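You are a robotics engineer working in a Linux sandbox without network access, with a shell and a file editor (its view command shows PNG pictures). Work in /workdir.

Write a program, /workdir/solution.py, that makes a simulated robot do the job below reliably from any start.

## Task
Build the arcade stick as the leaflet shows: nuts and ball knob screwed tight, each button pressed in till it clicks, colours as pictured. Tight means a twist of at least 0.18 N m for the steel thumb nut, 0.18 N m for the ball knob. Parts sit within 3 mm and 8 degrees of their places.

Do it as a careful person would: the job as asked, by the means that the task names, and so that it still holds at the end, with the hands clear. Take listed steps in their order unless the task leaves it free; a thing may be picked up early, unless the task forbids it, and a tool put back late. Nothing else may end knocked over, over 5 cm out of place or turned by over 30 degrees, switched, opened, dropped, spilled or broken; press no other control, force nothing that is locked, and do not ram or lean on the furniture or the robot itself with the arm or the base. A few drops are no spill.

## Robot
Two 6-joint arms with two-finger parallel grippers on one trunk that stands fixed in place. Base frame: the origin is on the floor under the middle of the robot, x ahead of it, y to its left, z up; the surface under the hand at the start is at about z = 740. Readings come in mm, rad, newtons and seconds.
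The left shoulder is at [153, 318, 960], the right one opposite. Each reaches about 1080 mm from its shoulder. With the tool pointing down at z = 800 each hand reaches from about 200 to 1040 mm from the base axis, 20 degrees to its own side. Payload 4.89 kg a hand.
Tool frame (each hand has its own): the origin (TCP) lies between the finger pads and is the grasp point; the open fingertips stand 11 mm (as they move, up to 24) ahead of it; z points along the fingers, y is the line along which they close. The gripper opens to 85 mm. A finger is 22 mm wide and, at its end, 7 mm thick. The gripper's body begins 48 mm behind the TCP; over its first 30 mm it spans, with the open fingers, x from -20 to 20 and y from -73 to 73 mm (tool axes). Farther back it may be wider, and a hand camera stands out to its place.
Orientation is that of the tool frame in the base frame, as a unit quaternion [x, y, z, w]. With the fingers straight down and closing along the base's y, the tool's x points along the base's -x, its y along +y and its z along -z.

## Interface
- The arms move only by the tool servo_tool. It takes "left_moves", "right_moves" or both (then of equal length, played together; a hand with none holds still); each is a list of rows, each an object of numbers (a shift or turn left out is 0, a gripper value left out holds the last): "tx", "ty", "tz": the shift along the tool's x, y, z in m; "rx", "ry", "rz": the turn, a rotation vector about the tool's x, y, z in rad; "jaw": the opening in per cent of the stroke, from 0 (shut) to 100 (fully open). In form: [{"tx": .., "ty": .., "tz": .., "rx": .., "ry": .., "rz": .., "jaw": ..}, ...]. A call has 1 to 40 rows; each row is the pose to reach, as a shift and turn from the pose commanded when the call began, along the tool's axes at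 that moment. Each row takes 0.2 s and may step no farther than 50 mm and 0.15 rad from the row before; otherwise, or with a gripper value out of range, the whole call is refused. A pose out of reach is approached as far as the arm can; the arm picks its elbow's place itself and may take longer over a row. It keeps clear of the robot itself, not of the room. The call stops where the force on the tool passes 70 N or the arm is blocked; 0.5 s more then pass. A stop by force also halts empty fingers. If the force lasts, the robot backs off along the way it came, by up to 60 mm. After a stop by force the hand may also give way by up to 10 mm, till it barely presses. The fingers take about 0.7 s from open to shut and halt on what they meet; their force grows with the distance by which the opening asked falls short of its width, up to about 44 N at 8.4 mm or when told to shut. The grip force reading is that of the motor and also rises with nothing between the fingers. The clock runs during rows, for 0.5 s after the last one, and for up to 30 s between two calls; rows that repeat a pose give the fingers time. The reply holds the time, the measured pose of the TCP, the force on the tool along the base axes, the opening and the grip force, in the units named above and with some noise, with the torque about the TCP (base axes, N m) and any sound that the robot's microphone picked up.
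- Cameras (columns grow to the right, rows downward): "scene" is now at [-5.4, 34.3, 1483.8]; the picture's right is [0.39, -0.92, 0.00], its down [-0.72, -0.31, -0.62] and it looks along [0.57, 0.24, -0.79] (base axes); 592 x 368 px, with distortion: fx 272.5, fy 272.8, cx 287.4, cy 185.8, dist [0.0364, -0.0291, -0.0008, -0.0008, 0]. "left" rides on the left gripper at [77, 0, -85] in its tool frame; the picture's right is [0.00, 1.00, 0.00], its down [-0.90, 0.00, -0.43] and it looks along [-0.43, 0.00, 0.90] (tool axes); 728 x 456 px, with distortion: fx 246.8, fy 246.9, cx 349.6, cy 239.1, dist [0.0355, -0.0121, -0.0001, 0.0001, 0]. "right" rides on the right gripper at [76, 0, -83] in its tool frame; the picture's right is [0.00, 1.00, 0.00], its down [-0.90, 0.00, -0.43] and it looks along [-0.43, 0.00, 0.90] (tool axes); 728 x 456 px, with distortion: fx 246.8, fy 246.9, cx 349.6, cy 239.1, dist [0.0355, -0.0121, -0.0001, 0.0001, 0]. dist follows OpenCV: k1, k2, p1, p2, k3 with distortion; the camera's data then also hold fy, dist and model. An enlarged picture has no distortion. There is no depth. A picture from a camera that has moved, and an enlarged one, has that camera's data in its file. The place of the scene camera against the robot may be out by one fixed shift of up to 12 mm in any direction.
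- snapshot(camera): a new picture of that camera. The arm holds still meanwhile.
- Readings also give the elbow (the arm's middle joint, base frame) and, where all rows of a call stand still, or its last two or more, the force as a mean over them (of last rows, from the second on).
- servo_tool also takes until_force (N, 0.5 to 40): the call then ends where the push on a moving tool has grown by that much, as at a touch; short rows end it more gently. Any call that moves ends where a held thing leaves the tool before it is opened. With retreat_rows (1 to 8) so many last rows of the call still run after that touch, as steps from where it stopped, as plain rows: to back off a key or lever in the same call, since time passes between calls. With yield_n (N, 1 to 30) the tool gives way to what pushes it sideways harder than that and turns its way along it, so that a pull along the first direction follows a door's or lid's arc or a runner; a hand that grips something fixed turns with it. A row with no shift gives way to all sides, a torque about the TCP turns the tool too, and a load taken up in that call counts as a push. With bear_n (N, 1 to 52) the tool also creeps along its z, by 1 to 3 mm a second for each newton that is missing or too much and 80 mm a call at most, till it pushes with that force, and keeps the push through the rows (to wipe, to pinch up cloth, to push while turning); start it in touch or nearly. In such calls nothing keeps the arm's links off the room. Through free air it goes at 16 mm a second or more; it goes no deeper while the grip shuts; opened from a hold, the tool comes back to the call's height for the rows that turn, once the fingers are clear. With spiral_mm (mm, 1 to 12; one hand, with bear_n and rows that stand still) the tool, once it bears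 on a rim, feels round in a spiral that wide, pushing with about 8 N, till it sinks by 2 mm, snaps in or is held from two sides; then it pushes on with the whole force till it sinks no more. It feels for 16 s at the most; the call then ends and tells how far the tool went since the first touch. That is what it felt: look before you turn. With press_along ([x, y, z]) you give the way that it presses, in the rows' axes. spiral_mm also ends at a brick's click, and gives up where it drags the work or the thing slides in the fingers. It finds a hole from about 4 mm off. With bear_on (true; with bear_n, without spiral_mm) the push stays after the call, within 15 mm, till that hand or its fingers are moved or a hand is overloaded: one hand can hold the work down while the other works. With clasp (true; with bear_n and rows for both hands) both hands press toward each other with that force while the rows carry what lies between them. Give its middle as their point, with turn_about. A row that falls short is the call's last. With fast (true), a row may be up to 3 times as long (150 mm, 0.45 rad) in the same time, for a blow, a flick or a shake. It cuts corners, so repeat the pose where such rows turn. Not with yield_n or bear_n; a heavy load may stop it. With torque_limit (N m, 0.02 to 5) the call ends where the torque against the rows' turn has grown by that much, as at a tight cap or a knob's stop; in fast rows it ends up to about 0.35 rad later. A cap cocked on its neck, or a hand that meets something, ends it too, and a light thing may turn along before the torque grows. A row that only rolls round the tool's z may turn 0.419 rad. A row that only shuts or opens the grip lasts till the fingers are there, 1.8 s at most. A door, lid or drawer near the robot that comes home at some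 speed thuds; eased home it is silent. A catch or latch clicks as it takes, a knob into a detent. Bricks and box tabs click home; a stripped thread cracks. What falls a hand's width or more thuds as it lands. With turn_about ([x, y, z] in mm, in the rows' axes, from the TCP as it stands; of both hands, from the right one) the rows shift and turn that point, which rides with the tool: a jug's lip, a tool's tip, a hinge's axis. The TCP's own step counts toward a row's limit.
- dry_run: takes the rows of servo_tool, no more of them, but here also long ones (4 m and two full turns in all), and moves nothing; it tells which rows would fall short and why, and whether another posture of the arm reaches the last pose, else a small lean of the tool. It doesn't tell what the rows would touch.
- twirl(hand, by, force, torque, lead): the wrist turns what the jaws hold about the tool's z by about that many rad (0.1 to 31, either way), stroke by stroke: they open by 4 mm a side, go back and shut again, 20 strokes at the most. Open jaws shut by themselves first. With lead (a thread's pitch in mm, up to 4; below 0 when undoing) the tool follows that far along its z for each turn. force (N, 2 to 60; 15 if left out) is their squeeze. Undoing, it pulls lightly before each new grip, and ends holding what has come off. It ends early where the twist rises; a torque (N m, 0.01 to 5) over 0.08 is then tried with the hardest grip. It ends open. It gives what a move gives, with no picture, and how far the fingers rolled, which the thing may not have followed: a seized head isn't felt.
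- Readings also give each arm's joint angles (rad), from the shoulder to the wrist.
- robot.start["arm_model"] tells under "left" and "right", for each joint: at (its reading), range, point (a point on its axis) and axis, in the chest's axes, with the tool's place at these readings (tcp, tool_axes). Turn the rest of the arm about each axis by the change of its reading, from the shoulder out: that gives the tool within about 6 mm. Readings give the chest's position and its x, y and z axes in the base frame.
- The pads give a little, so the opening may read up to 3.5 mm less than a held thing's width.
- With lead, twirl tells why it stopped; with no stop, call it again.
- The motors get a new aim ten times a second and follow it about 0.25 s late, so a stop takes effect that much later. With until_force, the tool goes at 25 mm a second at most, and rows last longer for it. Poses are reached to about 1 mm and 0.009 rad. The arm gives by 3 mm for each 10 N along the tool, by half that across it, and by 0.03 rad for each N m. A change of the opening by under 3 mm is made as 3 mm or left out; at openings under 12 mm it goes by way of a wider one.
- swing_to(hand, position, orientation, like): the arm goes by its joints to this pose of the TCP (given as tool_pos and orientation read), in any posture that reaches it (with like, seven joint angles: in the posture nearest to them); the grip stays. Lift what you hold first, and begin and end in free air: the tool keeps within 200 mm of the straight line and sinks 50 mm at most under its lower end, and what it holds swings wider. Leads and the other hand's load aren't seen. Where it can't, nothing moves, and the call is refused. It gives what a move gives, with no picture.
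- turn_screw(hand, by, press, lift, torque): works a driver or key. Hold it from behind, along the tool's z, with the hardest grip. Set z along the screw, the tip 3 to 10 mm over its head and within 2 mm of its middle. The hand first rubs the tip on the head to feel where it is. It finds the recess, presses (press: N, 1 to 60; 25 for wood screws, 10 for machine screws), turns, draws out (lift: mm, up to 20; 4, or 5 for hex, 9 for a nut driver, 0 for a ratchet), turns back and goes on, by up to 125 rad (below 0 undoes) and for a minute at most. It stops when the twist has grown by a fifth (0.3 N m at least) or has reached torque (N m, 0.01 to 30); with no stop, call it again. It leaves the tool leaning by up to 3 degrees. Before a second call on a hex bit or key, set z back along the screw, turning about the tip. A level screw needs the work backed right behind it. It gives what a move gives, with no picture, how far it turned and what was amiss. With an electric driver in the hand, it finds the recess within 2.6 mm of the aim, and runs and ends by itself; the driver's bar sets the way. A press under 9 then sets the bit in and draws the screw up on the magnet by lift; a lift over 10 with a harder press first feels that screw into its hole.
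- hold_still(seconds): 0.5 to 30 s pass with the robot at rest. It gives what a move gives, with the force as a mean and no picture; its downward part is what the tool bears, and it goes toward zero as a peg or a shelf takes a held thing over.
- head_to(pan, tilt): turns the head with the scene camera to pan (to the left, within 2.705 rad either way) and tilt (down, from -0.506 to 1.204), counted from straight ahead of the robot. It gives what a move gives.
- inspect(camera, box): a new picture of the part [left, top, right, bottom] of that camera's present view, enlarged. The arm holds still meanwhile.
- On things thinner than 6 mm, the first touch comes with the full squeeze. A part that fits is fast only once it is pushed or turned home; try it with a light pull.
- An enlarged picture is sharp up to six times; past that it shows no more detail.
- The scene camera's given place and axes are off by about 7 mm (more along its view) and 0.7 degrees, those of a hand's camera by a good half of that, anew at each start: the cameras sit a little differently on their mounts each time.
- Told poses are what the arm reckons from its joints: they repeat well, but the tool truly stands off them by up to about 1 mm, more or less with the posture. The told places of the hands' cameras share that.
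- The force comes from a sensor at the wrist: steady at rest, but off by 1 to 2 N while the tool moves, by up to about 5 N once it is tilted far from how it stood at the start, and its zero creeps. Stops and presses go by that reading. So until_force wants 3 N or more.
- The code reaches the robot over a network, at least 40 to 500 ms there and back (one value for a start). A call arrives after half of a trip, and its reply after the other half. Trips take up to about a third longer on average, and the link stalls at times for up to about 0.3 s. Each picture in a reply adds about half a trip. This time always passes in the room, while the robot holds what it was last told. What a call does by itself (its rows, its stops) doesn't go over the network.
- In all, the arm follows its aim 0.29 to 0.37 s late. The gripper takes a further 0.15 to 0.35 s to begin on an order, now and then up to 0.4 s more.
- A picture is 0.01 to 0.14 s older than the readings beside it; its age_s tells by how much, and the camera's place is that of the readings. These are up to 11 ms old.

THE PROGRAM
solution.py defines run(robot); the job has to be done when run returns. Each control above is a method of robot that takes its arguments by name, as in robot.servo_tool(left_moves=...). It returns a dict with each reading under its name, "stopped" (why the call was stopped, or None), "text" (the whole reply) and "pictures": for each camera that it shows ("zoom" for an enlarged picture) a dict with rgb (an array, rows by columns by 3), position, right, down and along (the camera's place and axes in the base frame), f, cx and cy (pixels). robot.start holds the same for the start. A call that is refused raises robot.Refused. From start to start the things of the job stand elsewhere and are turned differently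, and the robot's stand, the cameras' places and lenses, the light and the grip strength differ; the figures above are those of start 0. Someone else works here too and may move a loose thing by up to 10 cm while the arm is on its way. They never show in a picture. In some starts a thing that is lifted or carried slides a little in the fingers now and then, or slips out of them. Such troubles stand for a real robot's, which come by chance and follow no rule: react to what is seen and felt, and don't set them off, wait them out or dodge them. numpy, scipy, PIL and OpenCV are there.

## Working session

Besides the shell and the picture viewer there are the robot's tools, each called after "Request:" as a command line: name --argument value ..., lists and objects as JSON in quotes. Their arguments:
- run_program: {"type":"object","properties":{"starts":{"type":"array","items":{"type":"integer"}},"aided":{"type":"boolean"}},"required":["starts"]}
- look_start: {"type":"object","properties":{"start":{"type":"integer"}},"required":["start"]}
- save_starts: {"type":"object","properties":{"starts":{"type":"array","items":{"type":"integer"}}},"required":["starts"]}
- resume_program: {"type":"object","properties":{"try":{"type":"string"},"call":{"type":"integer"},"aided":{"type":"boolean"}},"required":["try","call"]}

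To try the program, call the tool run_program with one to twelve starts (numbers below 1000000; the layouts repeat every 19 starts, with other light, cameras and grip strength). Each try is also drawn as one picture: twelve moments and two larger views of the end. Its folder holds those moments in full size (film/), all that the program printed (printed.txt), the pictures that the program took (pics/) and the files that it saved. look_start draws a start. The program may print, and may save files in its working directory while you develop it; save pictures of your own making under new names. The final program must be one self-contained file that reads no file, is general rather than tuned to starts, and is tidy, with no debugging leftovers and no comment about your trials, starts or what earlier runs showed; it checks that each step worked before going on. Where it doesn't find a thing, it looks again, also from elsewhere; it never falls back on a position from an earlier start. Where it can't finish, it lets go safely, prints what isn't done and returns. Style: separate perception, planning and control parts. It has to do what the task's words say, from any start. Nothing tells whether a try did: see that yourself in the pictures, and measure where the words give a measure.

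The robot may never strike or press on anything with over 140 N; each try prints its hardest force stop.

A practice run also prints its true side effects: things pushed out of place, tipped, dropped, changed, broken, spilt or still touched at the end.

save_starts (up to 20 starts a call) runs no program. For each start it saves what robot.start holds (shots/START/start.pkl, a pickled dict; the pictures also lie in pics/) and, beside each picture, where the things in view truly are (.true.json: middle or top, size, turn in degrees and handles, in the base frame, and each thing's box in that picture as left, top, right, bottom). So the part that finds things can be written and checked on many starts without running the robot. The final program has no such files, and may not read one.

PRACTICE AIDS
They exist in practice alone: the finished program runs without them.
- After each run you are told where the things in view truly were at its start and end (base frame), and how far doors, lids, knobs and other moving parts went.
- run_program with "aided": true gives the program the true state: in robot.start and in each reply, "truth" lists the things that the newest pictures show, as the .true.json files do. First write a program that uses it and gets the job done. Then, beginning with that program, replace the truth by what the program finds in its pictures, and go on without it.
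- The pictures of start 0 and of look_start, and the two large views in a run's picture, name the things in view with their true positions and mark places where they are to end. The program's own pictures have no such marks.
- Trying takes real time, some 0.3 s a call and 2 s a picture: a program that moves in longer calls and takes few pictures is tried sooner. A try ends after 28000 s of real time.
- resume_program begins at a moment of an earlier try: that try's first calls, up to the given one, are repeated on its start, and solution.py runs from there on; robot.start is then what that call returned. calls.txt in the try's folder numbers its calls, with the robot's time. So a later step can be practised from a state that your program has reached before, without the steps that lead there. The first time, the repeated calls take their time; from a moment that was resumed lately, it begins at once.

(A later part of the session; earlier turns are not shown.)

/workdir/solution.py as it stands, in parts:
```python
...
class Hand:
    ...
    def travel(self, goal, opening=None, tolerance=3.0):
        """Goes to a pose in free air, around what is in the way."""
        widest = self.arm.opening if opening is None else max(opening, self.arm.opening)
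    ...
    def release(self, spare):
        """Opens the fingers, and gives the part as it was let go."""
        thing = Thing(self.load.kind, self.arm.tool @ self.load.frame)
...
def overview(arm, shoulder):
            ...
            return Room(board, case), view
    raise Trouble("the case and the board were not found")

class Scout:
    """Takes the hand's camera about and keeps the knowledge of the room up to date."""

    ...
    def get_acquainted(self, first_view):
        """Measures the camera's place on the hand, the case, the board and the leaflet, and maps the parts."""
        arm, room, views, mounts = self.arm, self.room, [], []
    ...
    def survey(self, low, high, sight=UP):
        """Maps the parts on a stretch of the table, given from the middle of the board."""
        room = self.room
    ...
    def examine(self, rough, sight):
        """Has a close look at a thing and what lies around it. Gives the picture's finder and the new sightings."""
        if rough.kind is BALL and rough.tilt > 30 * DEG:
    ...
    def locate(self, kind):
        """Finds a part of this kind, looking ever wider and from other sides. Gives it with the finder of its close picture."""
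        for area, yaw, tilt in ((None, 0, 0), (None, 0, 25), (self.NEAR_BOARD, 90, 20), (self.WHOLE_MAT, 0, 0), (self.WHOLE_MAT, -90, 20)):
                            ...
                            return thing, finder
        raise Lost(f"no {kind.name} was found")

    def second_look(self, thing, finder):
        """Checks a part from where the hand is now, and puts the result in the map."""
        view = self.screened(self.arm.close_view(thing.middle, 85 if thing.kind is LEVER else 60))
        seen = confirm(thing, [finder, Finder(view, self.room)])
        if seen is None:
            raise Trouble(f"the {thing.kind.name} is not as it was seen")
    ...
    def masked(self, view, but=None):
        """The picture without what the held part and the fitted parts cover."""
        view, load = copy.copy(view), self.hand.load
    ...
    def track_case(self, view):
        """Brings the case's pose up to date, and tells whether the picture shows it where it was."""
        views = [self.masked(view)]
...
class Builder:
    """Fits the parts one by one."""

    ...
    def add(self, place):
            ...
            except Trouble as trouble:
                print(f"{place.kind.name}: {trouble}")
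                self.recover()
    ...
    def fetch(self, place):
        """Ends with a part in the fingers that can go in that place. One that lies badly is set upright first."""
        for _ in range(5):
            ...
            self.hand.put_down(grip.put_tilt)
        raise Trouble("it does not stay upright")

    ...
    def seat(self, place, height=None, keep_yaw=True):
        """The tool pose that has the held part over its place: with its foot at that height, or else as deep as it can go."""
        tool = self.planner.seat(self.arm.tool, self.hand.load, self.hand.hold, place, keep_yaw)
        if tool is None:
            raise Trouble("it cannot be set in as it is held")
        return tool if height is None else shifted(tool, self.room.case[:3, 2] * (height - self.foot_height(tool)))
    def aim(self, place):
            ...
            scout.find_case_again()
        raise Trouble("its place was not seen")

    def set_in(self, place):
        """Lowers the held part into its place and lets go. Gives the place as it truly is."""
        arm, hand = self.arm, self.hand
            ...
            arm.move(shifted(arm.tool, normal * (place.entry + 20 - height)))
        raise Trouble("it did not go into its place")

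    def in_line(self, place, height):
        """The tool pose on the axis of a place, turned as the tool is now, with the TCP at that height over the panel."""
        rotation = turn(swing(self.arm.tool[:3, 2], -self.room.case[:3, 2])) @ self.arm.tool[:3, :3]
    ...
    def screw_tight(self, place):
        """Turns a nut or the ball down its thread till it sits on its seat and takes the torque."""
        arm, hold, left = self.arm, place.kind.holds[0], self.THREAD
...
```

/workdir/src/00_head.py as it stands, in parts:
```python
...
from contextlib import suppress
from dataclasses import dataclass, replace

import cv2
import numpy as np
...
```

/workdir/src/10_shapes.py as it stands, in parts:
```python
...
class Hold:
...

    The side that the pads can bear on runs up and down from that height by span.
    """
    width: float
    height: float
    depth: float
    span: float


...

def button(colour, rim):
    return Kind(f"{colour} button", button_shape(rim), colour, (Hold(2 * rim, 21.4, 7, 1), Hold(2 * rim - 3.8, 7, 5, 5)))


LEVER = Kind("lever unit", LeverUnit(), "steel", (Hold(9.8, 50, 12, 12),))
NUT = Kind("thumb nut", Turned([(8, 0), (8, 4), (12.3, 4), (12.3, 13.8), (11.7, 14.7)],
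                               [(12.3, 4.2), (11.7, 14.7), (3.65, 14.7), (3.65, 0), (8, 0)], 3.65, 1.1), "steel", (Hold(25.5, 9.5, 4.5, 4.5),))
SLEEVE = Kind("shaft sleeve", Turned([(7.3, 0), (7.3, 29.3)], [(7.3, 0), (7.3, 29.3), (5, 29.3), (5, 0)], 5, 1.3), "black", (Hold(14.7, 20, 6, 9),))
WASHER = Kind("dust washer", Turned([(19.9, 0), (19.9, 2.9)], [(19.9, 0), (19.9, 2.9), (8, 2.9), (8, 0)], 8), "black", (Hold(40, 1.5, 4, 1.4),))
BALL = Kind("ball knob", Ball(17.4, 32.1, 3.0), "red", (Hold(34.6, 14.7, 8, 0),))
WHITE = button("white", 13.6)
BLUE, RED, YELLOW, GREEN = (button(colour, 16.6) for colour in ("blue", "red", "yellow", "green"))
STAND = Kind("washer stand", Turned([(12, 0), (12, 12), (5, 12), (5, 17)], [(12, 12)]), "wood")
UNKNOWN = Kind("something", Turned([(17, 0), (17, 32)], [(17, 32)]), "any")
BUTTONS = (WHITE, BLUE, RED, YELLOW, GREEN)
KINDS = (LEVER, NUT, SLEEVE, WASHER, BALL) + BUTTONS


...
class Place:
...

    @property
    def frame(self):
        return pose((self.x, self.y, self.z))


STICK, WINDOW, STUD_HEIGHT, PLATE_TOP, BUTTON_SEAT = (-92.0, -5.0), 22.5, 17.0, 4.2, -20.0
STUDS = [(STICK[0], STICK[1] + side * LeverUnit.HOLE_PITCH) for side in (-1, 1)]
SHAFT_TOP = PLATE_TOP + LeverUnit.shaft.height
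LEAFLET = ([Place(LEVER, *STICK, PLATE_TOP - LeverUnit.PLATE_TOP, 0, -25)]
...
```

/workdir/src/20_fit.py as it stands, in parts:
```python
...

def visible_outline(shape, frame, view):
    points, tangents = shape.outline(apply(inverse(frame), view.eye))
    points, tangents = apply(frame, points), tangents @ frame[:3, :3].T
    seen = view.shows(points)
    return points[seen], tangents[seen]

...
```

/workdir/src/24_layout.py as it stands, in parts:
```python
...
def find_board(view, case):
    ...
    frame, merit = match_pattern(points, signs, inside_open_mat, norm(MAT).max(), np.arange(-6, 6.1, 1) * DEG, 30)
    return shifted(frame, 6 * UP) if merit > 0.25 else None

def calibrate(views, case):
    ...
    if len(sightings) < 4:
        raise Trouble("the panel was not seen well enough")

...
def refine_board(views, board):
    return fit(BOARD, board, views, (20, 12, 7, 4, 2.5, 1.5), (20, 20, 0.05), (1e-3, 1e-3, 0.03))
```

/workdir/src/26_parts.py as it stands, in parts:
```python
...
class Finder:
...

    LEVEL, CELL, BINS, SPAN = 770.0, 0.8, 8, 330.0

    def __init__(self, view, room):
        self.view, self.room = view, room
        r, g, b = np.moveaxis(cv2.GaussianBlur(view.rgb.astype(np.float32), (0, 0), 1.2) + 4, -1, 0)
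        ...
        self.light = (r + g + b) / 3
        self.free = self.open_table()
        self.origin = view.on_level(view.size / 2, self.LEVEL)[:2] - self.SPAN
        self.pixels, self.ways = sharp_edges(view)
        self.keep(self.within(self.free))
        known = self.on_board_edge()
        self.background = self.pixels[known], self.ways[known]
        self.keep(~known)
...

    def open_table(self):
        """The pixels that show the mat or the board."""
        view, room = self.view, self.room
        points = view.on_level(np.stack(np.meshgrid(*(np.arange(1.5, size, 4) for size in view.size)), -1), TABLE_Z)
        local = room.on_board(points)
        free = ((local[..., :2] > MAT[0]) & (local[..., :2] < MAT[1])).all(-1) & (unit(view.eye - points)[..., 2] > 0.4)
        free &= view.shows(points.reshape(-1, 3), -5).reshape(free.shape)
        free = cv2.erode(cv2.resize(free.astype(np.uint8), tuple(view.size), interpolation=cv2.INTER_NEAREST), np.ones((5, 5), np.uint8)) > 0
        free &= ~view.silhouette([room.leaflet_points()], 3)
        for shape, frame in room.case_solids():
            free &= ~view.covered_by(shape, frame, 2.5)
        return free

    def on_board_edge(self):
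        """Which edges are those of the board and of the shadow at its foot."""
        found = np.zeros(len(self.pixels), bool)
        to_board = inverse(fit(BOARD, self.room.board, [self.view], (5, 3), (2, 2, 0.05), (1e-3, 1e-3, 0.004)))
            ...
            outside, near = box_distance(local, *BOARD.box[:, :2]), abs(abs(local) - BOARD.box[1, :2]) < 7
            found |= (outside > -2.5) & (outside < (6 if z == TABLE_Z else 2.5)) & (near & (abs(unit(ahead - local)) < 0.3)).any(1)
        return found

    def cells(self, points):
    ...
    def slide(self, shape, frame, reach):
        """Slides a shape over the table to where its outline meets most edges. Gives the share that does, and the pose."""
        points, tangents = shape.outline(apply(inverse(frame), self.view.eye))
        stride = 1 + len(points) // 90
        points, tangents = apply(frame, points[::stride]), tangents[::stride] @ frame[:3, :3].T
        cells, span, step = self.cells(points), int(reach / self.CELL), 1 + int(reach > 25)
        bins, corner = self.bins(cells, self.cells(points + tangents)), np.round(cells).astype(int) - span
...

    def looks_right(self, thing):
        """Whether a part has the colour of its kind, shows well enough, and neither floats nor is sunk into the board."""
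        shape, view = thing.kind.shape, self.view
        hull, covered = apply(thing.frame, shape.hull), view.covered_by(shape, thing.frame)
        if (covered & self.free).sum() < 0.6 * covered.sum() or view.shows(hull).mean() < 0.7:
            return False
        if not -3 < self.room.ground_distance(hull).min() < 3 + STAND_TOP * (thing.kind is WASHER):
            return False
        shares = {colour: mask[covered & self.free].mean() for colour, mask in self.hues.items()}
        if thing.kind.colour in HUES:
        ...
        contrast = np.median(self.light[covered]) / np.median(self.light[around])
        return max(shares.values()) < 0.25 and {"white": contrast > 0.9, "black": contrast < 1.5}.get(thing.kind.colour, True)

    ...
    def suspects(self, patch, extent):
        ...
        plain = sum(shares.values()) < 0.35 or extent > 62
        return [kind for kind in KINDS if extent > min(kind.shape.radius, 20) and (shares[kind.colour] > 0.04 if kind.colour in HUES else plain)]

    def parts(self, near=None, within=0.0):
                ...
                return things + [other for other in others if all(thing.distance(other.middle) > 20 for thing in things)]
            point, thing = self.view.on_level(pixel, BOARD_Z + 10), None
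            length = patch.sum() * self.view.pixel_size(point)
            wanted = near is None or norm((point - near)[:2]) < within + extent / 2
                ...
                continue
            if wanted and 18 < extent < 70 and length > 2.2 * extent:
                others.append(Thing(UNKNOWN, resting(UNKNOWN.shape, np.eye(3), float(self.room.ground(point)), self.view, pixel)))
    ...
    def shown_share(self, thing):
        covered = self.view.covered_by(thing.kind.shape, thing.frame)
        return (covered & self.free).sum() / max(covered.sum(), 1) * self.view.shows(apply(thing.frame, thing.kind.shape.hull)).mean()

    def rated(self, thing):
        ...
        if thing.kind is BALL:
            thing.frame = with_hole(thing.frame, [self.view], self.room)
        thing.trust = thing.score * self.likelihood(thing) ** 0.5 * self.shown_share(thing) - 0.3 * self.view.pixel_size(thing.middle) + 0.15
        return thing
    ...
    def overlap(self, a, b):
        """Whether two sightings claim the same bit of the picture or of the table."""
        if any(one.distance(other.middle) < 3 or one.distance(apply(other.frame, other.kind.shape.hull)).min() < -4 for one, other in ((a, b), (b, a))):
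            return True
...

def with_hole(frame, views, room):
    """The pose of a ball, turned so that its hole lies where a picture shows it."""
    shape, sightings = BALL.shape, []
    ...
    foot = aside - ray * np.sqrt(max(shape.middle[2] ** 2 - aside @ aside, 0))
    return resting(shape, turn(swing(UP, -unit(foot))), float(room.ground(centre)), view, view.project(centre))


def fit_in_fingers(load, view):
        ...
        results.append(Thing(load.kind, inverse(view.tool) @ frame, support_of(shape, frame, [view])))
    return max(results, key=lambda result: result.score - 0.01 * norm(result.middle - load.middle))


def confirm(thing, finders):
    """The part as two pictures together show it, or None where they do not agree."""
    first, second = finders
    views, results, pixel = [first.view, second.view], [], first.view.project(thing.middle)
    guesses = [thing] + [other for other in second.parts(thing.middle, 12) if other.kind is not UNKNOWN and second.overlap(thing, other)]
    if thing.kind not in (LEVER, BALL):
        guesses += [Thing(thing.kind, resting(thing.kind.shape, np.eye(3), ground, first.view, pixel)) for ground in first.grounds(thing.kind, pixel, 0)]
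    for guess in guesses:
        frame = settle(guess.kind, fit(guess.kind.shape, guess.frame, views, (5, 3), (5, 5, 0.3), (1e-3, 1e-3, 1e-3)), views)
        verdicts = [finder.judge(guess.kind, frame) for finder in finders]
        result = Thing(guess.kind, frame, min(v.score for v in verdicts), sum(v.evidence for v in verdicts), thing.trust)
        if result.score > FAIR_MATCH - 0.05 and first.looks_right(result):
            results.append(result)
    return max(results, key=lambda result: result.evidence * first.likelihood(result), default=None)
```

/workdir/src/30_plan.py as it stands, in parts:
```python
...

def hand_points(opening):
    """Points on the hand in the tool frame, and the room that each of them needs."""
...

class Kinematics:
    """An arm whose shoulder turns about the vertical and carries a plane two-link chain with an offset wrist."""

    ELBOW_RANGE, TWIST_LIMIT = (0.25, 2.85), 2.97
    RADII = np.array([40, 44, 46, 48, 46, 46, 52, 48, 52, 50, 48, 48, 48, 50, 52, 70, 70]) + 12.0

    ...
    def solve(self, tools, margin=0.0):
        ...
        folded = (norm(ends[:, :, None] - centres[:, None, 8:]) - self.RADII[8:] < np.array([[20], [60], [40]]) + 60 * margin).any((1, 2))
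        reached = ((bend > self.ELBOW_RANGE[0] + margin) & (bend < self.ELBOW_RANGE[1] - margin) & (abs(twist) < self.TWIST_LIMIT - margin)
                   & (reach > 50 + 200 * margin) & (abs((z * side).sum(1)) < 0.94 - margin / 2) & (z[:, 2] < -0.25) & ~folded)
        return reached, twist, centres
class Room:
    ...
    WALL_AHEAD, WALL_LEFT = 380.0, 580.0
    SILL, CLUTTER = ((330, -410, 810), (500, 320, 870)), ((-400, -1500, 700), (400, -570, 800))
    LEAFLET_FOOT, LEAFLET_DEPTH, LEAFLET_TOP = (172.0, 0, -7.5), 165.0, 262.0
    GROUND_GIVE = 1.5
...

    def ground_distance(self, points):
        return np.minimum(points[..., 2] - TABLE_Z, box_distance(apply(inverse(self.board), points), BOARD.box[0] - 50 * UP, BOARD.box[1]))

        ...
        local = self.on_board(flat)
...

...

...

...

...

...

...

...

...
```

View /workdir/tmp/a.png

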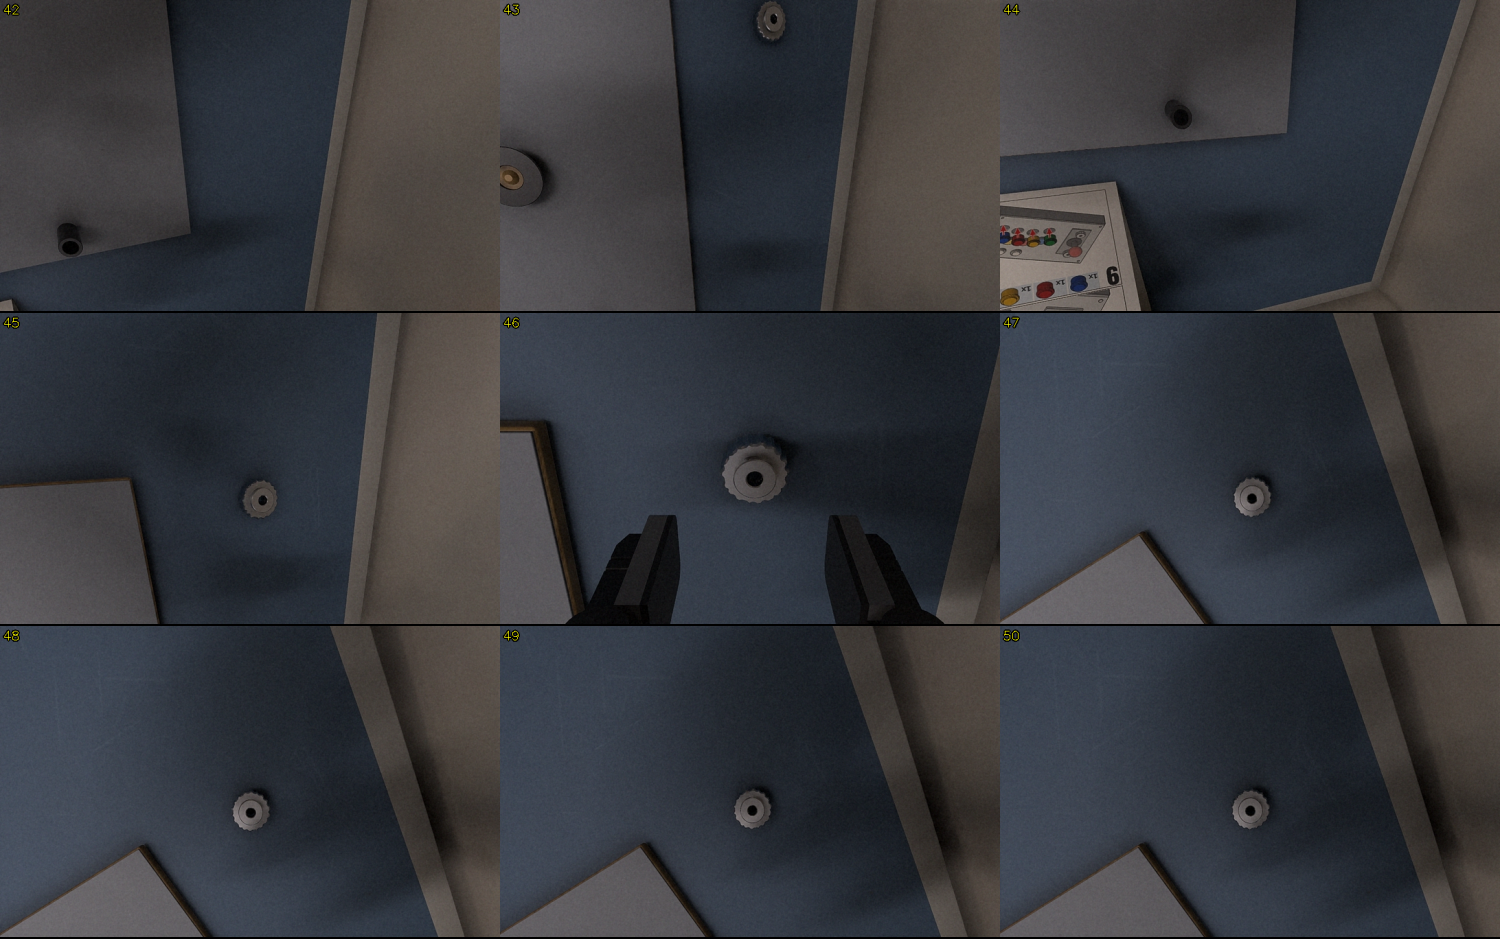

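```bash
cd /workdir; cp -r src tmp/src_ctx4; python3 - <<'E'
import re
def sub(path, old, new):
    s=open(path).read(); assert s.count(old)==1,(path,old,s.count(old)); open(path,'w').write(s.replace(old,new))
p='src/26_parts.py'
sub(p,'''    LEVEL, CELL, BINS, SPAN = 770.0, 0.8, 8, 330.0

''','''    LEVEL, CELL, BINS, SPAN = 770.0, 0.8, 8, 330.0
    SINK, kinds = 0.4, KINDS

''')
sub(p,'''        self.free = self.open_table()
''','''        self.free = self.open_ground()
''')
sub(p,'''        known = self.on_board_edge()
''','''        known = self.known_edges()
''')
sub(p,'''    def open_table(self):
        """The pixels that show the mat or the board."""
        view, room = self.view, self.room
        points = view.on_level(np.stack(np.meshgrid(*(np.arange(1.5, size, 4) for size in view.size)), -1), TABLE_Z)
        local = room.on_board(points)
        free = ((local[..., :2] > MAT[0]) & (local[..., :2] < MAT[1])).all(-1) & (unit(view.eye - points)[..., 2] > 0.4)
        free &= view.shows(points.reshape(-1, 3), -5).reshape(free.shape)
        free = cv2.erode(cv2.resize(free.astype(np.uint8), tuple(view.size), interpolation=cv2.INTER_NEAREST), np.ones((5, 5), np.uint8)) > 0
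        free &= ~view.silhouette([room.leaflet_points()], 3)
        for shape, frame in room.case_solids():
            free &= ~view.covered_by(shape, frame, 2.5)
        return free

    def on_board_edge(self):
''','''    def showing(self, z, wanted):
        """The pixels that show the wanted points of a level plane, from near by or steeply enough."""
        view = self.view
        points = view.on_level(np.stack(np.meshgrid(*(np.arange(1.5, size, 4) for size in view.size)), -1), z)
        shown = wanted(points) & (norm(points - view.eye) < max(400, 2.5 * (view.eye[2] - z)))
        shown &= view.shows(points.reshape(-1, 3), -5).reshape(shown.shape)
        return cv2.erode(cv2.resize(shown.astype(np.uint8), tuple(view.size), interpolation=cv2.INTER_NEAREST), np.ones((5, 5), np.uint8)) > 0

    def open_ground(self):
        """The pixels that show the mat or the board."""
        view, room = self.view, self.room
        free = self.showing(TABLE_Z, lambda points: box_distance(room.on_board(points)[..., :2], *MAT) < 0)
        free &= ~view.silhouette([room.leaflet_points()], 3)
        for shape, frame in room.case_solids():
            free &= ~view.covered_by(shape, frame, 2.5)
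        return free

    def known_edges(self):
''')
sub(p,'''    def looks_right(self, thing):
        """Whether a part has the colour of its kind, shows well enough, and neither floats nor is sunk into the board."""
        shape, view = thing.kind.shape, self.view
        hull, covered = apply(thing.frame, shape.hull), view.covered_by(shape, thing.frame)
        if (covered & self.free).sum() < 0.6 * covered.sum() or view.shows(hull).mean() < 0.7:
            return False
        if not -3 < self.room.ground_distance(hull).min() < 3 + STAND_TOP * (thing.kind is WASHER):
            return False
''','''    def rests(self, thing):
        """Whether a part shows well enough, and neither floats nor is sunk into the board."""
        hull = apply(thing.frame, thing.kind.shape.hull)
        return self.view.shows(hull).mean() > 0.7 and -3 < self.room.ground_distance(hull).min() < 3 + STAND_TOP * (thing.kind is WASHER)

    def looks_right(self, thing):
        """Whether a part lies in a way that it can, and has the colour of its kind."""
        shape, view = thing.kind.shape, self.view
        covered = view.covered_by(shape, thing.frame)
        if (covered & self.free).sum() <= 0.6 * covered.sum() or not self.rests(thing):
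            return False
''')
sub(p,'''        return [kind for kind in KINDS if extent >''','''        return [kind for kind in self.kinds if extent >''')
sub(p,'''            point, thing = self.view.on_level(pixel, BOARD_Z + 10), None
''','''            point, thing = self.view.on_level(pixel, self.LEVEL - 8), None
''')
sub(p,'''            thing.frame = with_hole(thing.frame, [self.view], self.room)
''','''            thing.frame = with_hole(thing.frame, [self.view])
''')
sub(p,'''def with_hole(frame, views, room):
''','''def with_hole(frame, views):
''')
sub(p,'''    return resting(shape, turn(swing(UP, -unit(foot))), float(room.ground(centre)), view, view.project(centre))
''','''    return resting(shape, turn(swing(UP, -unit(foot))), apply(frame, shape.hull)[:, 2].min(), view, view.project(centre))
''')
s=open(p).read()
i=s.index('def confirm(')
s=s[:i]+'''def confirm(thing, finders):
    """The part as two pictures together show it, or None where they do not agree."""
    first, second = finders
    kind, views, results, pixel = thing.kind, [first.view, second.view], [], first.view.project(thing.middle)
    guesses = [thing] + [other for other in second.parts(thing.middle, 12) if other.kind not in (UNKNOWN, BALL) and second.overlap(thing, other)]
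    guesses += [Thing(kind, resting(kind.shape, rotation, ground, first.view, pixel)) for ground in first.grounds(kind, pixel, 0)
                for rotation in lying([tilt for tilt in stable_tilts(kind) if tilt % 180 == 0 and kind not in (LEVER, BALL)])]
    for guess in guesses:
        frame = fit(guess.kind.shape, guess.frame, views, (5, 3), (5, 5, first.SINK), (1e-3, 1e-3, 1e-3))
        frame = settle(guess.kind, frame, views, sink=first.SINK)
        verdicts = [finder.judge(guess.kind, frame) for finder in finders]
        result = Thing(guess.kind, frame, min(v.score for v in verdicts), sum(v.evidence for v in verdicts), thing.trust)
        if result.score > FAIR_MATCH - 0.05 and first.looks_right(result):
            results.append(result)
    return max(results, key=lambda result: result.evidence * first.likelihood(result) ** 0.5, default=None)
'''
open(p,'w').write(s)
sub(p,'''    return max(results, key=lambda result: result.score - 0.01 * norm(result.middle - load.middle))
''','''    return max(results, key=lambda result: result.score - 0.03 * norm(result.middle - load.middle))
''')
E
cat > tmp/s1.py <<'E'
exec(open('/workdir/dev.py').read())
import re
names=sys.argv[1:] or [f'012_start{s}' for s in (0,1,2,3,5,7,10,11,12)]
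for name in names:
    r=Run(name); out=[]
    for i in r.called('second_look'):
        j=max(k for k in r.called('examine') if k<i)
        room=r.room(i); V=[r.view(j),r.view(i)]
        for v in V: v.screens=[room.screen()]
        cand=[t for t in room.loose if r.meta[i]['tag'].endswith(t.kind.name)]
        if not cand: continue
        aim=V[1].on_level(V[1].size/2,762); thing=min(cand,key=lambda t:norm(t.middle-aim))
        F=[Finder(v,room) for v in V]; c=confirm(thing,F)
        T=[t for m in r.meta[j:i+1] for t in m['truth'] if KN.get(t['name']) is thing.kind]
        t=min(T[::-1],key=lambda t:norm(np.array(t['centre'])-thing.middle)) if T else None
        if c is None: print(name,i,thing.kind.name,'t%.0f'%(thing.tilt/DEG),'NONE',t and (t['centre'],t['tilt']),thing.middle); continue
        gap=room.ground_distance(apply(c.frame,c.kind.shape.hull)).min()
        bad=t and abs(t['tilt']-c.tilt/DEG)>8
        if bad or c.tilt>DEG or c.score<0.6 or c.kind is NUT: print(name,i,c.kind.name,'t%.0f->%.0f'%(thing.tilt/DEG,c.tilt/DEG),'truth',t and t['tilt'],'s%.2f'%c.score,'gap %.1f'%gap,t and (c.middle-t['centre']).round(1),'BAD' if bad else '')
E
(python3 tmp/s1.py 012_start{0,1,2,3} > tmp/o1.txt 2>&1 &  python3 tmp/s1.py 012_start{5,7,10,11,12} > tmp/o2.txt 2>&1; wait); cat tmp/o1.txt tmp/o2.txt
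```

```text
012_start0 21 thumb nut t0->0 truth 0 s0.72 gap -0.3 [0.2 0.9 0.1] 
012_start0 25 thumb nut t0->0 truth 0 s0.63 gap -0.1 [-0.2  0.1  0.3] 
012_start0 32 shaft sleeve t90->89 truth 90 s0.92 gap -1.2 [ 0.2  0.3 -0.9] 
012_start0 54 white button t91->84 truth 3 s0.51 gap -0.4 [ -24.1 -509.8  -40.5] BAD
012_start0 56 white button t86->84 truth 3 s0.58 gap -1.0 [ -97.2 -574.9  -41.1] BAD
012_start0 58 white button t86->83 truth 3 s0.63 gap -1.2 [ -97.4 -575.1  -41.3] BAD
012_start0 60 white button t88->87 truth 3 s0.61 gap -0.7 [ -97.  -575.1  -40.6] BAD
012_start0 62 white button t87->84 truth 3 s0.61 gap -0.9 [ -97.  -574.9  -41.1] BAD
012_start0 64 white button t86->83 truth 3 s0.59 gap -1.0 [ -97.4 -574.9  -40.9] BAD
012_start0 66 white button t87->84 truth 3 s0.57 gap -0.8 [ -97.6 -575.   -40.9] BAD
012_start1 21 thumb nut t0->0 truth 0 s0.69 gap -0.6 [ 0.2 -0.5 -0.3] 
012_start1 25 thumb nut t11->0 truth 0 s0.66 gap -0.4 [ 0.5 -0.4  0.1] 
012_start1 83 blue button t87->84 truth 84 s0.60 gap -1.4 [-0.7 -0.5 -1.6] 
012_start1 85 blue button t85->83 truth 84 s0.57 gap -1.5 [-0.9 -0.6 -1.7] 
012_start1 87 blue button t83->83 truth 84 s0.55 gap -1.9 [-0.2 -0.4 -2. ] 
012_start1 89 blue button t84->84 truth 84 s0.55 gap -1.3 [-0.9 -0.5 -1.5] 
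012_start1 91 blue button t84->83 truth 84 s0.51 gap -1.3 [-0.7 -0.5 -1.5] 
012_start1 93 blue button t84->84 truth 84 s0.48 gap -1.5 [-1.1 -0.4 -1.7] 
012_start2 21 thumb nut t0->0 truth 0 s0.73 gap -0.2 [ 0.3 -0.7  0.2] 
012_start2 25 thumb nut t53->54 truth 52 s0.71 gap -0.5 [ 0.4 -0.9 -0.7] 
012_start2 27 thumb nut t0->0 truth 0 s0.80 gap -0.0 [ 0.4 -0.6  0.3] 
012_start3 20 thumb nut t0->0 truth 0 s0.69 gap -0.1 [-0.7 -0.1  0.3] 
012_start3 22 thumb nut t0->0 truth 0 s0.77 gap -0.1 [-0.5 -0.5  0.3] 
012_start3 24 thumb nut t180->180 truth 180 s0.74 gap -0.2 [ 0.  -0.8  0.1] 
012_start3 26 thumb nut t180->180 truth 180 s0.82 gap -0.3 [-0.1 -0.9  0. ] 
012_start5 21 thumb nut t0->0 truth 0 s0.79 gap -0.3 [-0.5  0.   0.1] 
012_start5 37 thumb nut t0->0 truth 0 s0.69 gap 0.0 [-0.3 -0.4  0.4] 
012_start5 57 white button t0 NONE ([558.0, 24.0, 766.0], 0) [557.69  24.55 766.55]
012_start7 20 thumb nut t0->0 truth 0 s0.69 gap -0.0 [ 0.7 -0.5  0.3] 
012_start7 24 thumb nut t0->0 truth 0 s0.77 gap -0.1 [ 0.2 -0.5  0.2] 
012_start7 76 red button t180->180 truth 180 s0.82 gap -0.7 [-0.3 -1.2 -0.2] 
012_start7 78 red button t180->180 truth 180 s0.88 gap -0.5 [-0.6 -0.6 -0. ] 
012_start7 80 red button t180->180 truth 180 s0.87 gap -0.5 [-0.1 -0.8  0. ] 
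012_start7 82 red button t180->180 truth 180 s0.89 gap -0.4 [-0.3 -1.   0.1] 
012_start7 84 red button t180->180 truth 180 s0.90 gap -0.4 [-0.2 -1.1  0.1] 
012_start7 86 red button t0->180 truth 180 s0.89 gap -0.1 [-0.2 -0.9  0.4] 
012_start7 88 red button t84->83 truth 84 s0.63 gap -0.7 [-0.6 -0.8 -0.9] 
012_start10 22 thumb nut t0->0 truth 0 s0.76 gap -0.0 [-0.9  0.2  0.4] 
012_start10 26 thumb nut t16->0 truth 0 s0.56 gap -0.7 [-0.5  0.2 -0.1] 
012_start10 28 thumb nut t0->0 truth 0 s0.77 gap -0.1 [-1.1 -0.2  0.2] 
012_start10 46 thumb nut t0->180 truth None s0.73 gap -0.8 None 
012_start11 21 thumb nut t0->0 truth 0 s0.79 gap -0.2 [0.2 0.4 0.2] 
012_start11 25 thumb nut t0->0 truth 0 s0.82 gap -0.6 [-0.2  0.5  0.3] 
012_start11 37 ball knob t163->162 truth 163 s0.93 gap -1.5 [ 0.6  0.4 -0.1] 
012_start11 39 ball knob t94->92 truth 93 s0.76 gap -0.9 [-1.5  0.1 -0.9] 
012_start12 24 thumb nut t0->0 truth 0 s0.80 gap -0.4 [0.2 0.7 0. ] 
012_start12 28 thumb nut t0->0 truth 0 s0.84 gap -0.1 [0.  0.7 0.5] 
012_start12 77 green button t83->83 truth 84 s0.74 gap -0.6 [ 0.   0.6 -0.8] 
012_start12 79 green button t83->83 truth 84 s0.81 gap -1.0 [ 0.6  0.5 -1.1] 
012_start12 93 blue button t85->84 truth 84 s0.77 gap -0.4 [-0.1  0.7 -0.7] 
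012_start12 95 blue button t84->84 truth 84 s0.77 gap -0.5 [-0.3  0.8 -0.7] 
012_start12 97 blue button t84->84 truth 84 s0.76 gap -0.7 [ 0.   0.7 -1. ] 
012_start12 99 blue button t85->84 truth 84 s0.79 gap -0.5 [-0.3  0.7 -0.7] 
012_start12 101 blue button t84->84 truth 84 s0.72 gap -0.5 [-0.3  0.7 -0.8] 
012_start12 103 blue button t84->84 truth 84 s0.73 gap -0.7 [ 0.   0.6 -0.9] 
```

```bash
cd /workdir; grep -n "p5[6-9]\]" runs/012_start5/log.txt | cut -c1-200 | head; cat > tmp/v5.py <<'E'
exec(open('/workdir/dev.py').read())
ims=[]
for name,i in (('012_start5',57),('012_start1',93),('012_start0',54)):
    r=Run(name); j=max(k for k in r.called('examine') if k<i)
    room=r.room(i); V=[r.view(j),r.view(i)]
    for v in V: v.screens=[room.screen()]
    cand=[t for t in room.loose if r.meta[i]['tag'].endswith(t.kind.name)]
    aim=V[1].on_level(V[1].size/2,762); thing=min(cand,key=lambda t:norm(t.middle-aim))
    F=[Finder(v,room) for v in V]; c=confirm(thing,F) or thing
    for f in F:
        im=overlay(f.view,[(c.kind.shape,c.frame)]); im[f.pixels[:,1],f.pixels[:,0]]=(0,255,0); im[~f.free]//=2
        ims.append(label(im,'%.2f'%f.judge(c.kind,c.frame).score))
sheet(ims,cols=2,w=728)
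E
python3 tmp/v5.py
```

```text
115:[902 s c211 p56] track_case (.)  -> True [456.45, 297.37, 797.9] yaw -97.11 tilt 3.39 sup 0.92 
116:[910 s c215 p56] feel ([516.1 252.3 828.9] 10) {'step': 1.5} -> 1.12 at [516.4 252.5 829.9] F[-3.9  1.6  2.5] w26.8 q-0.71   
117:[913 s c216 p56] set_opening (33.20)  -> None at [516.4 252.1 829. ] F[0.2 0.2 1.2] w33.6 q-0.71   
118:[913 s c216 p56] set_in (<place white button 37.00 66.00>)  -> <place white button 37.00 66.00>  
119:[916 s c218 p56] set_opening (0)  -> None at [514.1 252.4 850.6] F[0.  0.6 0.1] w0.0 q-0.71   
120:[918 s c219 p56] feel ([515.  252.5 839.6] 4) {'step': 3} -> 0.56 at [515.2 252.8 840. ] F[-0.5  0.5  1.7] w0.0 q-0.71   
121:[920 s c220 p56] feel ([515.5 252.5 830.6] 4) {'step': 1} -> 5.98 at [515.4 252.6 836.6] F[-0.3  0.1  1.5] w0.0 q-0.71 stopped in row 6 (left hand): the force on the tool changed by as much as was
122:[920 s c220 p56] touch (<place white button 37.00 66.00>)  -> 1.97  
123:[924 s c221 p56]     heard: snap
124:[924 s c221 p56] bear (25 [ 0.1  0.  -1. ])  -> None at [516.7 252.7 834.7] F[-2.2  0.4 23.9] w0.0 q-0.71   
```

View /workdir/tmp/a.png

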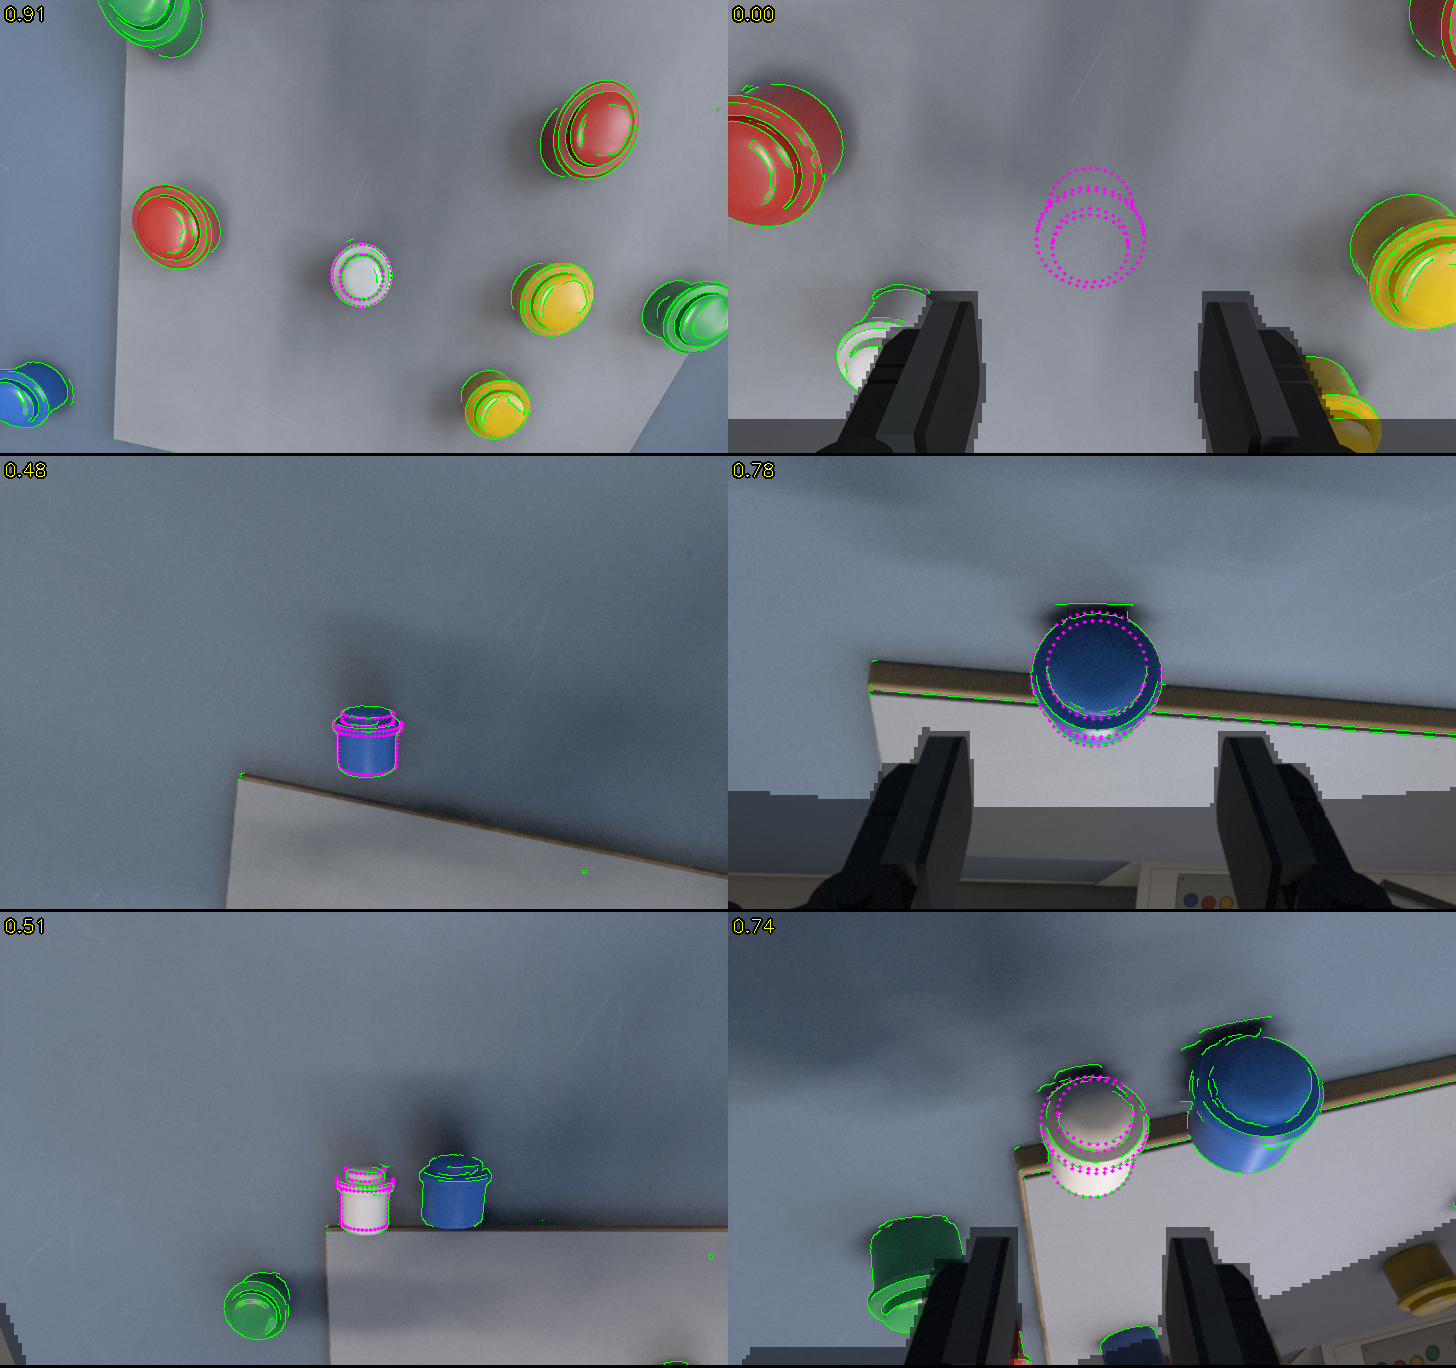

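```bash
cd /workdir; cat > tmp/ed.py <<'E'
def sub(path, old, new):
    s=open(path).read(); assert s.count(old)==1,(path,old,s.count(old)); open(path,'w').write(s.replace(old,new))
def between(path, start, end, new):
    s=open(path).read(); assert s.count(start)==1,(path,start,s.count(start)); i=s.index(start); j=s.index(end,i+1) if end else len(s); open(path,'w').write(s[:i]+new+s[j:])
E
python3 - <<'E'
exec(open('tmp/ed.py').read())
p='src/00_head.py'
sub(p,"from dataclasses import dataclass, replace\n","from dataclasses import dataclass, replace\nfrom functools import lru_cache\n")
p='src/10_shapes.py'
sub(p,'''    The side that the pads can bear on runs up and down from that height by span.
    """
    width: float
    height: float
    depth: float
    span: float
''','''    The side that the pads can bear on runs up and down from that height by span. An endwise hold closes on the two ends.
    """
    width: float
    height: float
    depth: float
    span: float = 0.0
    endwise: bool = False


def by_the_ends(length, depth):
    return Hold(length, length / 2, depth, endwise=True)
''')
between(p,'def button(colour, rim):','WHITE = ','''def button(colour, rim):
    return Kind(f"{colour} button", button_shape(rim), colour, (Hold(2 * rim, 21.4, 7, 1), Hold(2 * rim - 3.8, 7, 5, 5), by_the_ends(29, 6)))


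LEVER = Kind("lever unit", LeverUnit(), "steel", (Hold(9.8, 50, 12, 12),))
NUT = Kind("thumb nut", Turned([(8, 0), (8, 4), (12.3, 4), (12.3, 13.8), (11.7, 14.7)],
                               [(12.3, 4.2), (11.7, 14.7), (3.65, 14.7), (3.65, 0), (8, 0)], 3.65, 1.1),
           "steel", (Hold(25.5, 9.5, 4.5, 4.5), by_the_ends(14.7, 5)))
SLEEVE = Kind("shaft sleeve", Turned([(7.3, 0), (7.3, 29.3)], [(7.3, 0), (7.3, 29.3), (5, 29.3), (5, 0)], 5, 1.3),
              "black", (Hold(14.7, 20, 6, 9), by_the_ends(29.3, 4)))
WASHER = Kind("dust washer", Turned([(19.9, 0), (19.9, 2.9)], [(19.9, 0), (19.9, 2.9), (8, 2.9), (8, 0)], 8), "black", (Hold(40, 1.5, 4, 1.4),))
BALL = Kind("ball knob", Ball(17.4, 32.1, 3.0), "red", (Hold(34.6, 14.7, 8),))
''')
sub(p,'''KINDS = (LEVER, NUT, SLEEVE, WASHER, BALL) + BUTTONS
''','''THREADED = (NUT, BALL)
KINDS = (LEVER, NUT, SLEEVE, WASHER, BALL) + BUTTONS
''')
sub(p,'''    @property
    def tilt(self):
        return angle(self.frame[:3, 2], UP)
''','''    @property
    def tilt(self):
        return angle(self.frame[:3, 2], UP)

    @property
    def hull(self):
        return apply(self.frame, self.kind.shape.hull)
''')
p='src/24_layout.py'
sub(p,"return shifted(frame, 6 * UP) if merit > 0.25 else None","return shifted(frame, 6 * UP) if merit > 0.2 else None")
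sub(p,'''    return fit(BOARD, board, views, (20, 12, 7, 4, 2.5, 1.5), (20, 20, 0.05), (1e-3, 1e-3, 0.03))
''','''    board = fit(BOARD, board, views, (20, 12, 7, 4, 2.5, 1.5), (20, 20, 0.05), (1e-3, 1e-3, 0.03))
    if support_of(BOARD, board, views, 1.0) < 0.4:
        raise Trouble("the board's edges are not where they seemed to be")
    return board
''')
p='src/26_parts.py'
sub(p,"    SINK, kinds = 0.4, KINDS\n","    SINK, LEAST_WHITE, kinds = 0.4, 0.9, KINDS\n")
sub(p,"box_distance(room.on_board(points)[..., :2], *MAT) < 0)","box_distance(room.on_board(points)[..., :2], *MAT) < 32)")
sub(p,'''        """Which edges are those of the board and of the shadow at its foot."""
''','''        """Which edges are those of the board, of the shadow at its foot, and of the table's rim."""
''')
sub(p,'''            found |= (outside > -2.5) & (outside < (6 if z == TABLE_Z else 2.5)) & (near & (abs(unit(ahead - local)) < 0.3)).any(1)
        return found
''','''            square = abs(unit(ahead - local)) < 0.3
            found |= (outside > -2.5) & (outside < (6 if z == TABLE_Z else 2.5)) & (near & square).any(1)
        return found | (((local < MAT[0] + 4) | (local > MAT[1] - 4)) & square).any(1)
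''')
sub(p,'''        hull = apply(thing.frame, thing.kind.shape.hull)
        return self.view.shows(hull).mean() > 0.7 and -3 < self.room.ground_distance(hull).min() < 3 + STAND_TOP * (thing.kind is WASHER)
''','''        gap = self.room.ground_distance(thing.hull).min()
        return self.view.shows(thing.hull).mean() > 0.7 and -3 < gap < 3 + STAND_TOP * (thing.kind is WASHER)
''')
sub(p,'"white": contrast > 0.9,','"white": contrast > self.LEAST_WHITE,')
sub(p,"if wanted and 18 < extent < 70 and length > 2.2 * extent:","if wanted and 18 < extent < 70 and length > 2.2 * extent and box_distance(self.room.on_board(point)[:2], *MAT) < 0:")
sub(p,"self.view.shows(apply(thing.frame, thing.kind.shape.hull)).mean()","self.view.shows(thing.hull).mean()")
sub(p,"one.distance(apply(other.frame, other.kind.shape.hull)).min()","one.distance(other.hull).min()")
sub(p,'''def with_hole(frame, views):
''','''class PanelFinder(Finder):
    """Looks for a part of one kind that lies on the panel or is caught in one of its holes."""

    SINK, LEAST_WHITE = 3.0, 0.7

    def __init__(self, view, room, kind):
        self.kinds, self.LEVEL = (kind,), room.case[2, 3] + 15
        super().__init__(view, room)

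    def open_ground(self):
        to_case = inverse(self.room.case)
        free = self.showing(self.LEVEL, lambda points: box_distance(apply(to_case, points)[..., :2], *CASE.box[:, :2]) < 20)
        for shape, frame in self.room.case_solids():
            if shape not in (CASE, LEVER.shape):
                free &= ~self.view.covered_by(shape, frame, 1.5)
        return free

    def known_edges(self):
        """Which edges are those of the panel, of its holes and of the lever unit."""
        view, case = self.view, self.room.case
        solids = [(CASE, case), (CASE, along(case, -3))] + [solid for solid in self.room.case_solids() if solid[0] is LEVER.shape]
        points, tangents = joined([visible_outline(shape, frame, view, False) for shape, frame in solids])
        pixels, scale = view.project(points), view.pixel_size(case[:3, 3])
        return agreement(self.pixels, self.ways, pixels, unit(view.project(points + 0.1 * tangents) - pixels), 0.8 / scale, 5 / scale) > 0.4

    def grounds(self, kind, pixel, reach):
        point = apply(inverse(self.room.case), self.view.on_level(pixel, self.LEVEL))
        return [apply(self.room.case, [*point[:2], z])[2] for z in ((2, -7, -18) if kind in BUTTONS + (LEVER,) else (2, -6))]

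    def rests(self, thing):
        return self.room.on_panel(thing.middle) and apply(inverse(self.room.case), thing.hull)[:, 2].min() < 12

    def parts(self, **where):
        return [thing for thing in super().parts(**where) if thing.kind is not UNKNOWN]


def with_hole(frame, views):
''')
s=open(p).read()
s=s.replace("second.parts(thing.middle, 12)","second.parts(near=thing.middle, within=12)")
s=s.replace('''        result = Thing(guess.kind, frame, min(v.score for v in verdicts), sum(v.evidence for v in verdicts), thing.trust)
        if result.score > FAIR_MATCH - 0.05 and first.looks_right(result):
''','''        result = Thing(guess.kind, frame, np.mean([v.score for v in verdicts]), sum(v.evidence for v in verdicts), thing.trust)
        if result.score > FAIR_MATCH and min(v.score for v in verdicts) > 0.33 and first.looks_right(result):
''')
open(p,'w').write(s)
p='src/20_fit.py'
sub(p,'''def visible_outline(shape, frame, view):
    points, tangents = shape.outline(apply(inverse(frame), view.eye))
    points, tangents = apply(frame, points), tangents @ frame[:3, :3].T
    seen = view.shows(points)
''','''def whole_outline(shape, frame, view):
    points, tangents = shape.outline(apply(inverse(frame), view.eye))
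    return apply(frame, points), tangents @ frame[:3, :3].T


def visible_outline(shape, frame, view):
    points, tangents = whole_outline(shape, frame, view)
    seen = view.shows(points)
''')
p='src/26_parts.py'
sub(p,"joined([visible_outline(shape, frame, view, False) for shape, frame in solids])","joined([whole_outline(shape, frame, view) for shape, frame in solids])")
sub(p,'''        points, tangents = shape.outline(apply(inverse(frame), self.view.eye))
        stride = 1 + len(points) // 90
        points, tangents = apply(frame, points[::stride]), tangents[::stride] @ frame[:3, :3].T
''','''        points, tangents = (part[::1 + len(part) // 90] for part in whole_outline(shape, frame, self.view))
''')

p='src/30_plan.py'
between(p,'def hand_points(opening):','class Kinematics:','''@lru_cache(maxsize=200)
def hand_points(opening):
    """Points on the hand in the tool frame, and the room that each of them needs."""
    fingers = np.vstack([box_surface(low, high, 6 if i < 4 else 10) for i, (low, high) in enumerate(finger_boxes(opening))])
    bulk = np.vstack([box_surface(low, high, 20) for low, high in (
        ((-20, -73, -100), (20, 73, -42)), ((-55, -17, -120), (-30, 17, -83)), ((30, -15, -115), (97, 15, -83)))])
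    return np.vstack([fingers, bulk]), np.concatenate([np.zeros(len(fingers)), np.full(len(bulk), 5.0)])


@lru_cache(maxsize=None)
def ways_to_hold(kind, hold, put_tilt):
    """The ways the pads can hold a part and still put it down at that tilt or, with None, fit it.

    For each attitude of the part in the fingers: the prices of the spots on the pads, and the part's poses in the tool frame.
    """
    tip, (points, needs), ways = fingertip(hold.width), hand_points(hold.width), []
    side = UP * np.linspace(-hold.span, hold.span, 7)[:, None]
    if hold.endwise:
        attitudes = [(turn(EX * 90 * DEG), 0.0)] * (put_tilt == side_tilt(kind))
    elif put_tilt is None:
        attitudes = [(DOWN, 0.0)]
    else:
        attitudes = [(turn(EY * pitch * DEG) @ DOWN, (pitch - np.copysign(put_tilt, pitch)) * DEG) for pitch in range(-180, 181, 10)]
    for rotation, lean in (attitude for attitude in attitudes if abs(attitude[1]) < STEEPEST):
        up, spots = turn(EY * lean) @ -UP, []
        for share, aside in ((share, aside) for share in np.linspace(1, -0.2, 7) for aside in (range(-8, 9, 2) if rotation[0, 2] else (0,))):
            contact = np.array([aside, 0, tip - share * hold.depth])
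            frame = pose(contact - rotation[:, 2] * hold.height, rotation)
            x, _, z = (contact + side @ rotation.T).T
            inset = np.sort(np.clip(np.minimum(11 - abs(x), tip - z), 0, 4.5))[-3:].mean()
            footroom = 9 if put_tilt is None else (points @ up - needs).min() - (apply(frame, kind.shape.hull) @ up).min()
            if inset > 1.1 and footroom > 0.25:
                price = 0.5 * (4.5 - inset) + 0.3 * (1 - share) + 0.03 * abs(aside) + 0.4 * max(1 - footroom / 2, 0)
                spots.append((price + 3 * (1 - np.cos(lean)) + 0.5 * hold.endwise, frame))
        if spots:
            ways.append([np.array(column) for column in zip(*spots)])
    return ways


def side_tilt(kind):
    """The tilt in degrees at which a part lies on its side."""
    return next((tilt for tilt in stable_tilts(kind) if 80 < tilt < 100), 90)


def better_tilts(thing):
    """The tilts to put a part down at, in groups from the most to the least helpful. From near them it tips into place by itself."""
    kind, tilt = thing.kind, thing.tilt / DEG
    on_side = (side_tilt(kind),) + (104,) * (tilt > 115 and kind is not BALL)
    return [(0, 15)] * (tilt < 125) + [on_side] * (tilt > 40 and kind is not WASHER) + [(180,)] * (tilt > 170)


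''')
sub(p,"    ELBOW_RANGE, TWIST_LIMIT = (0.25, 2.85), 2.97\n","    ELBOW_RANGE, TWIST_LIMIT = (0.25, 2.8), 2.97\n")
sub(p,'''        reached = ((bend > self.ELBOW_RANGE[0] + margin) & (bend < self.ELBOW_RANGE[1] - margin) & (abs(twist) < self.TWIST_LIMIT - margin)
''','''        folded |= bend > self.ELBOW_RANGE[1] - np.clip(rise, 0, 220) / 1000 - margin
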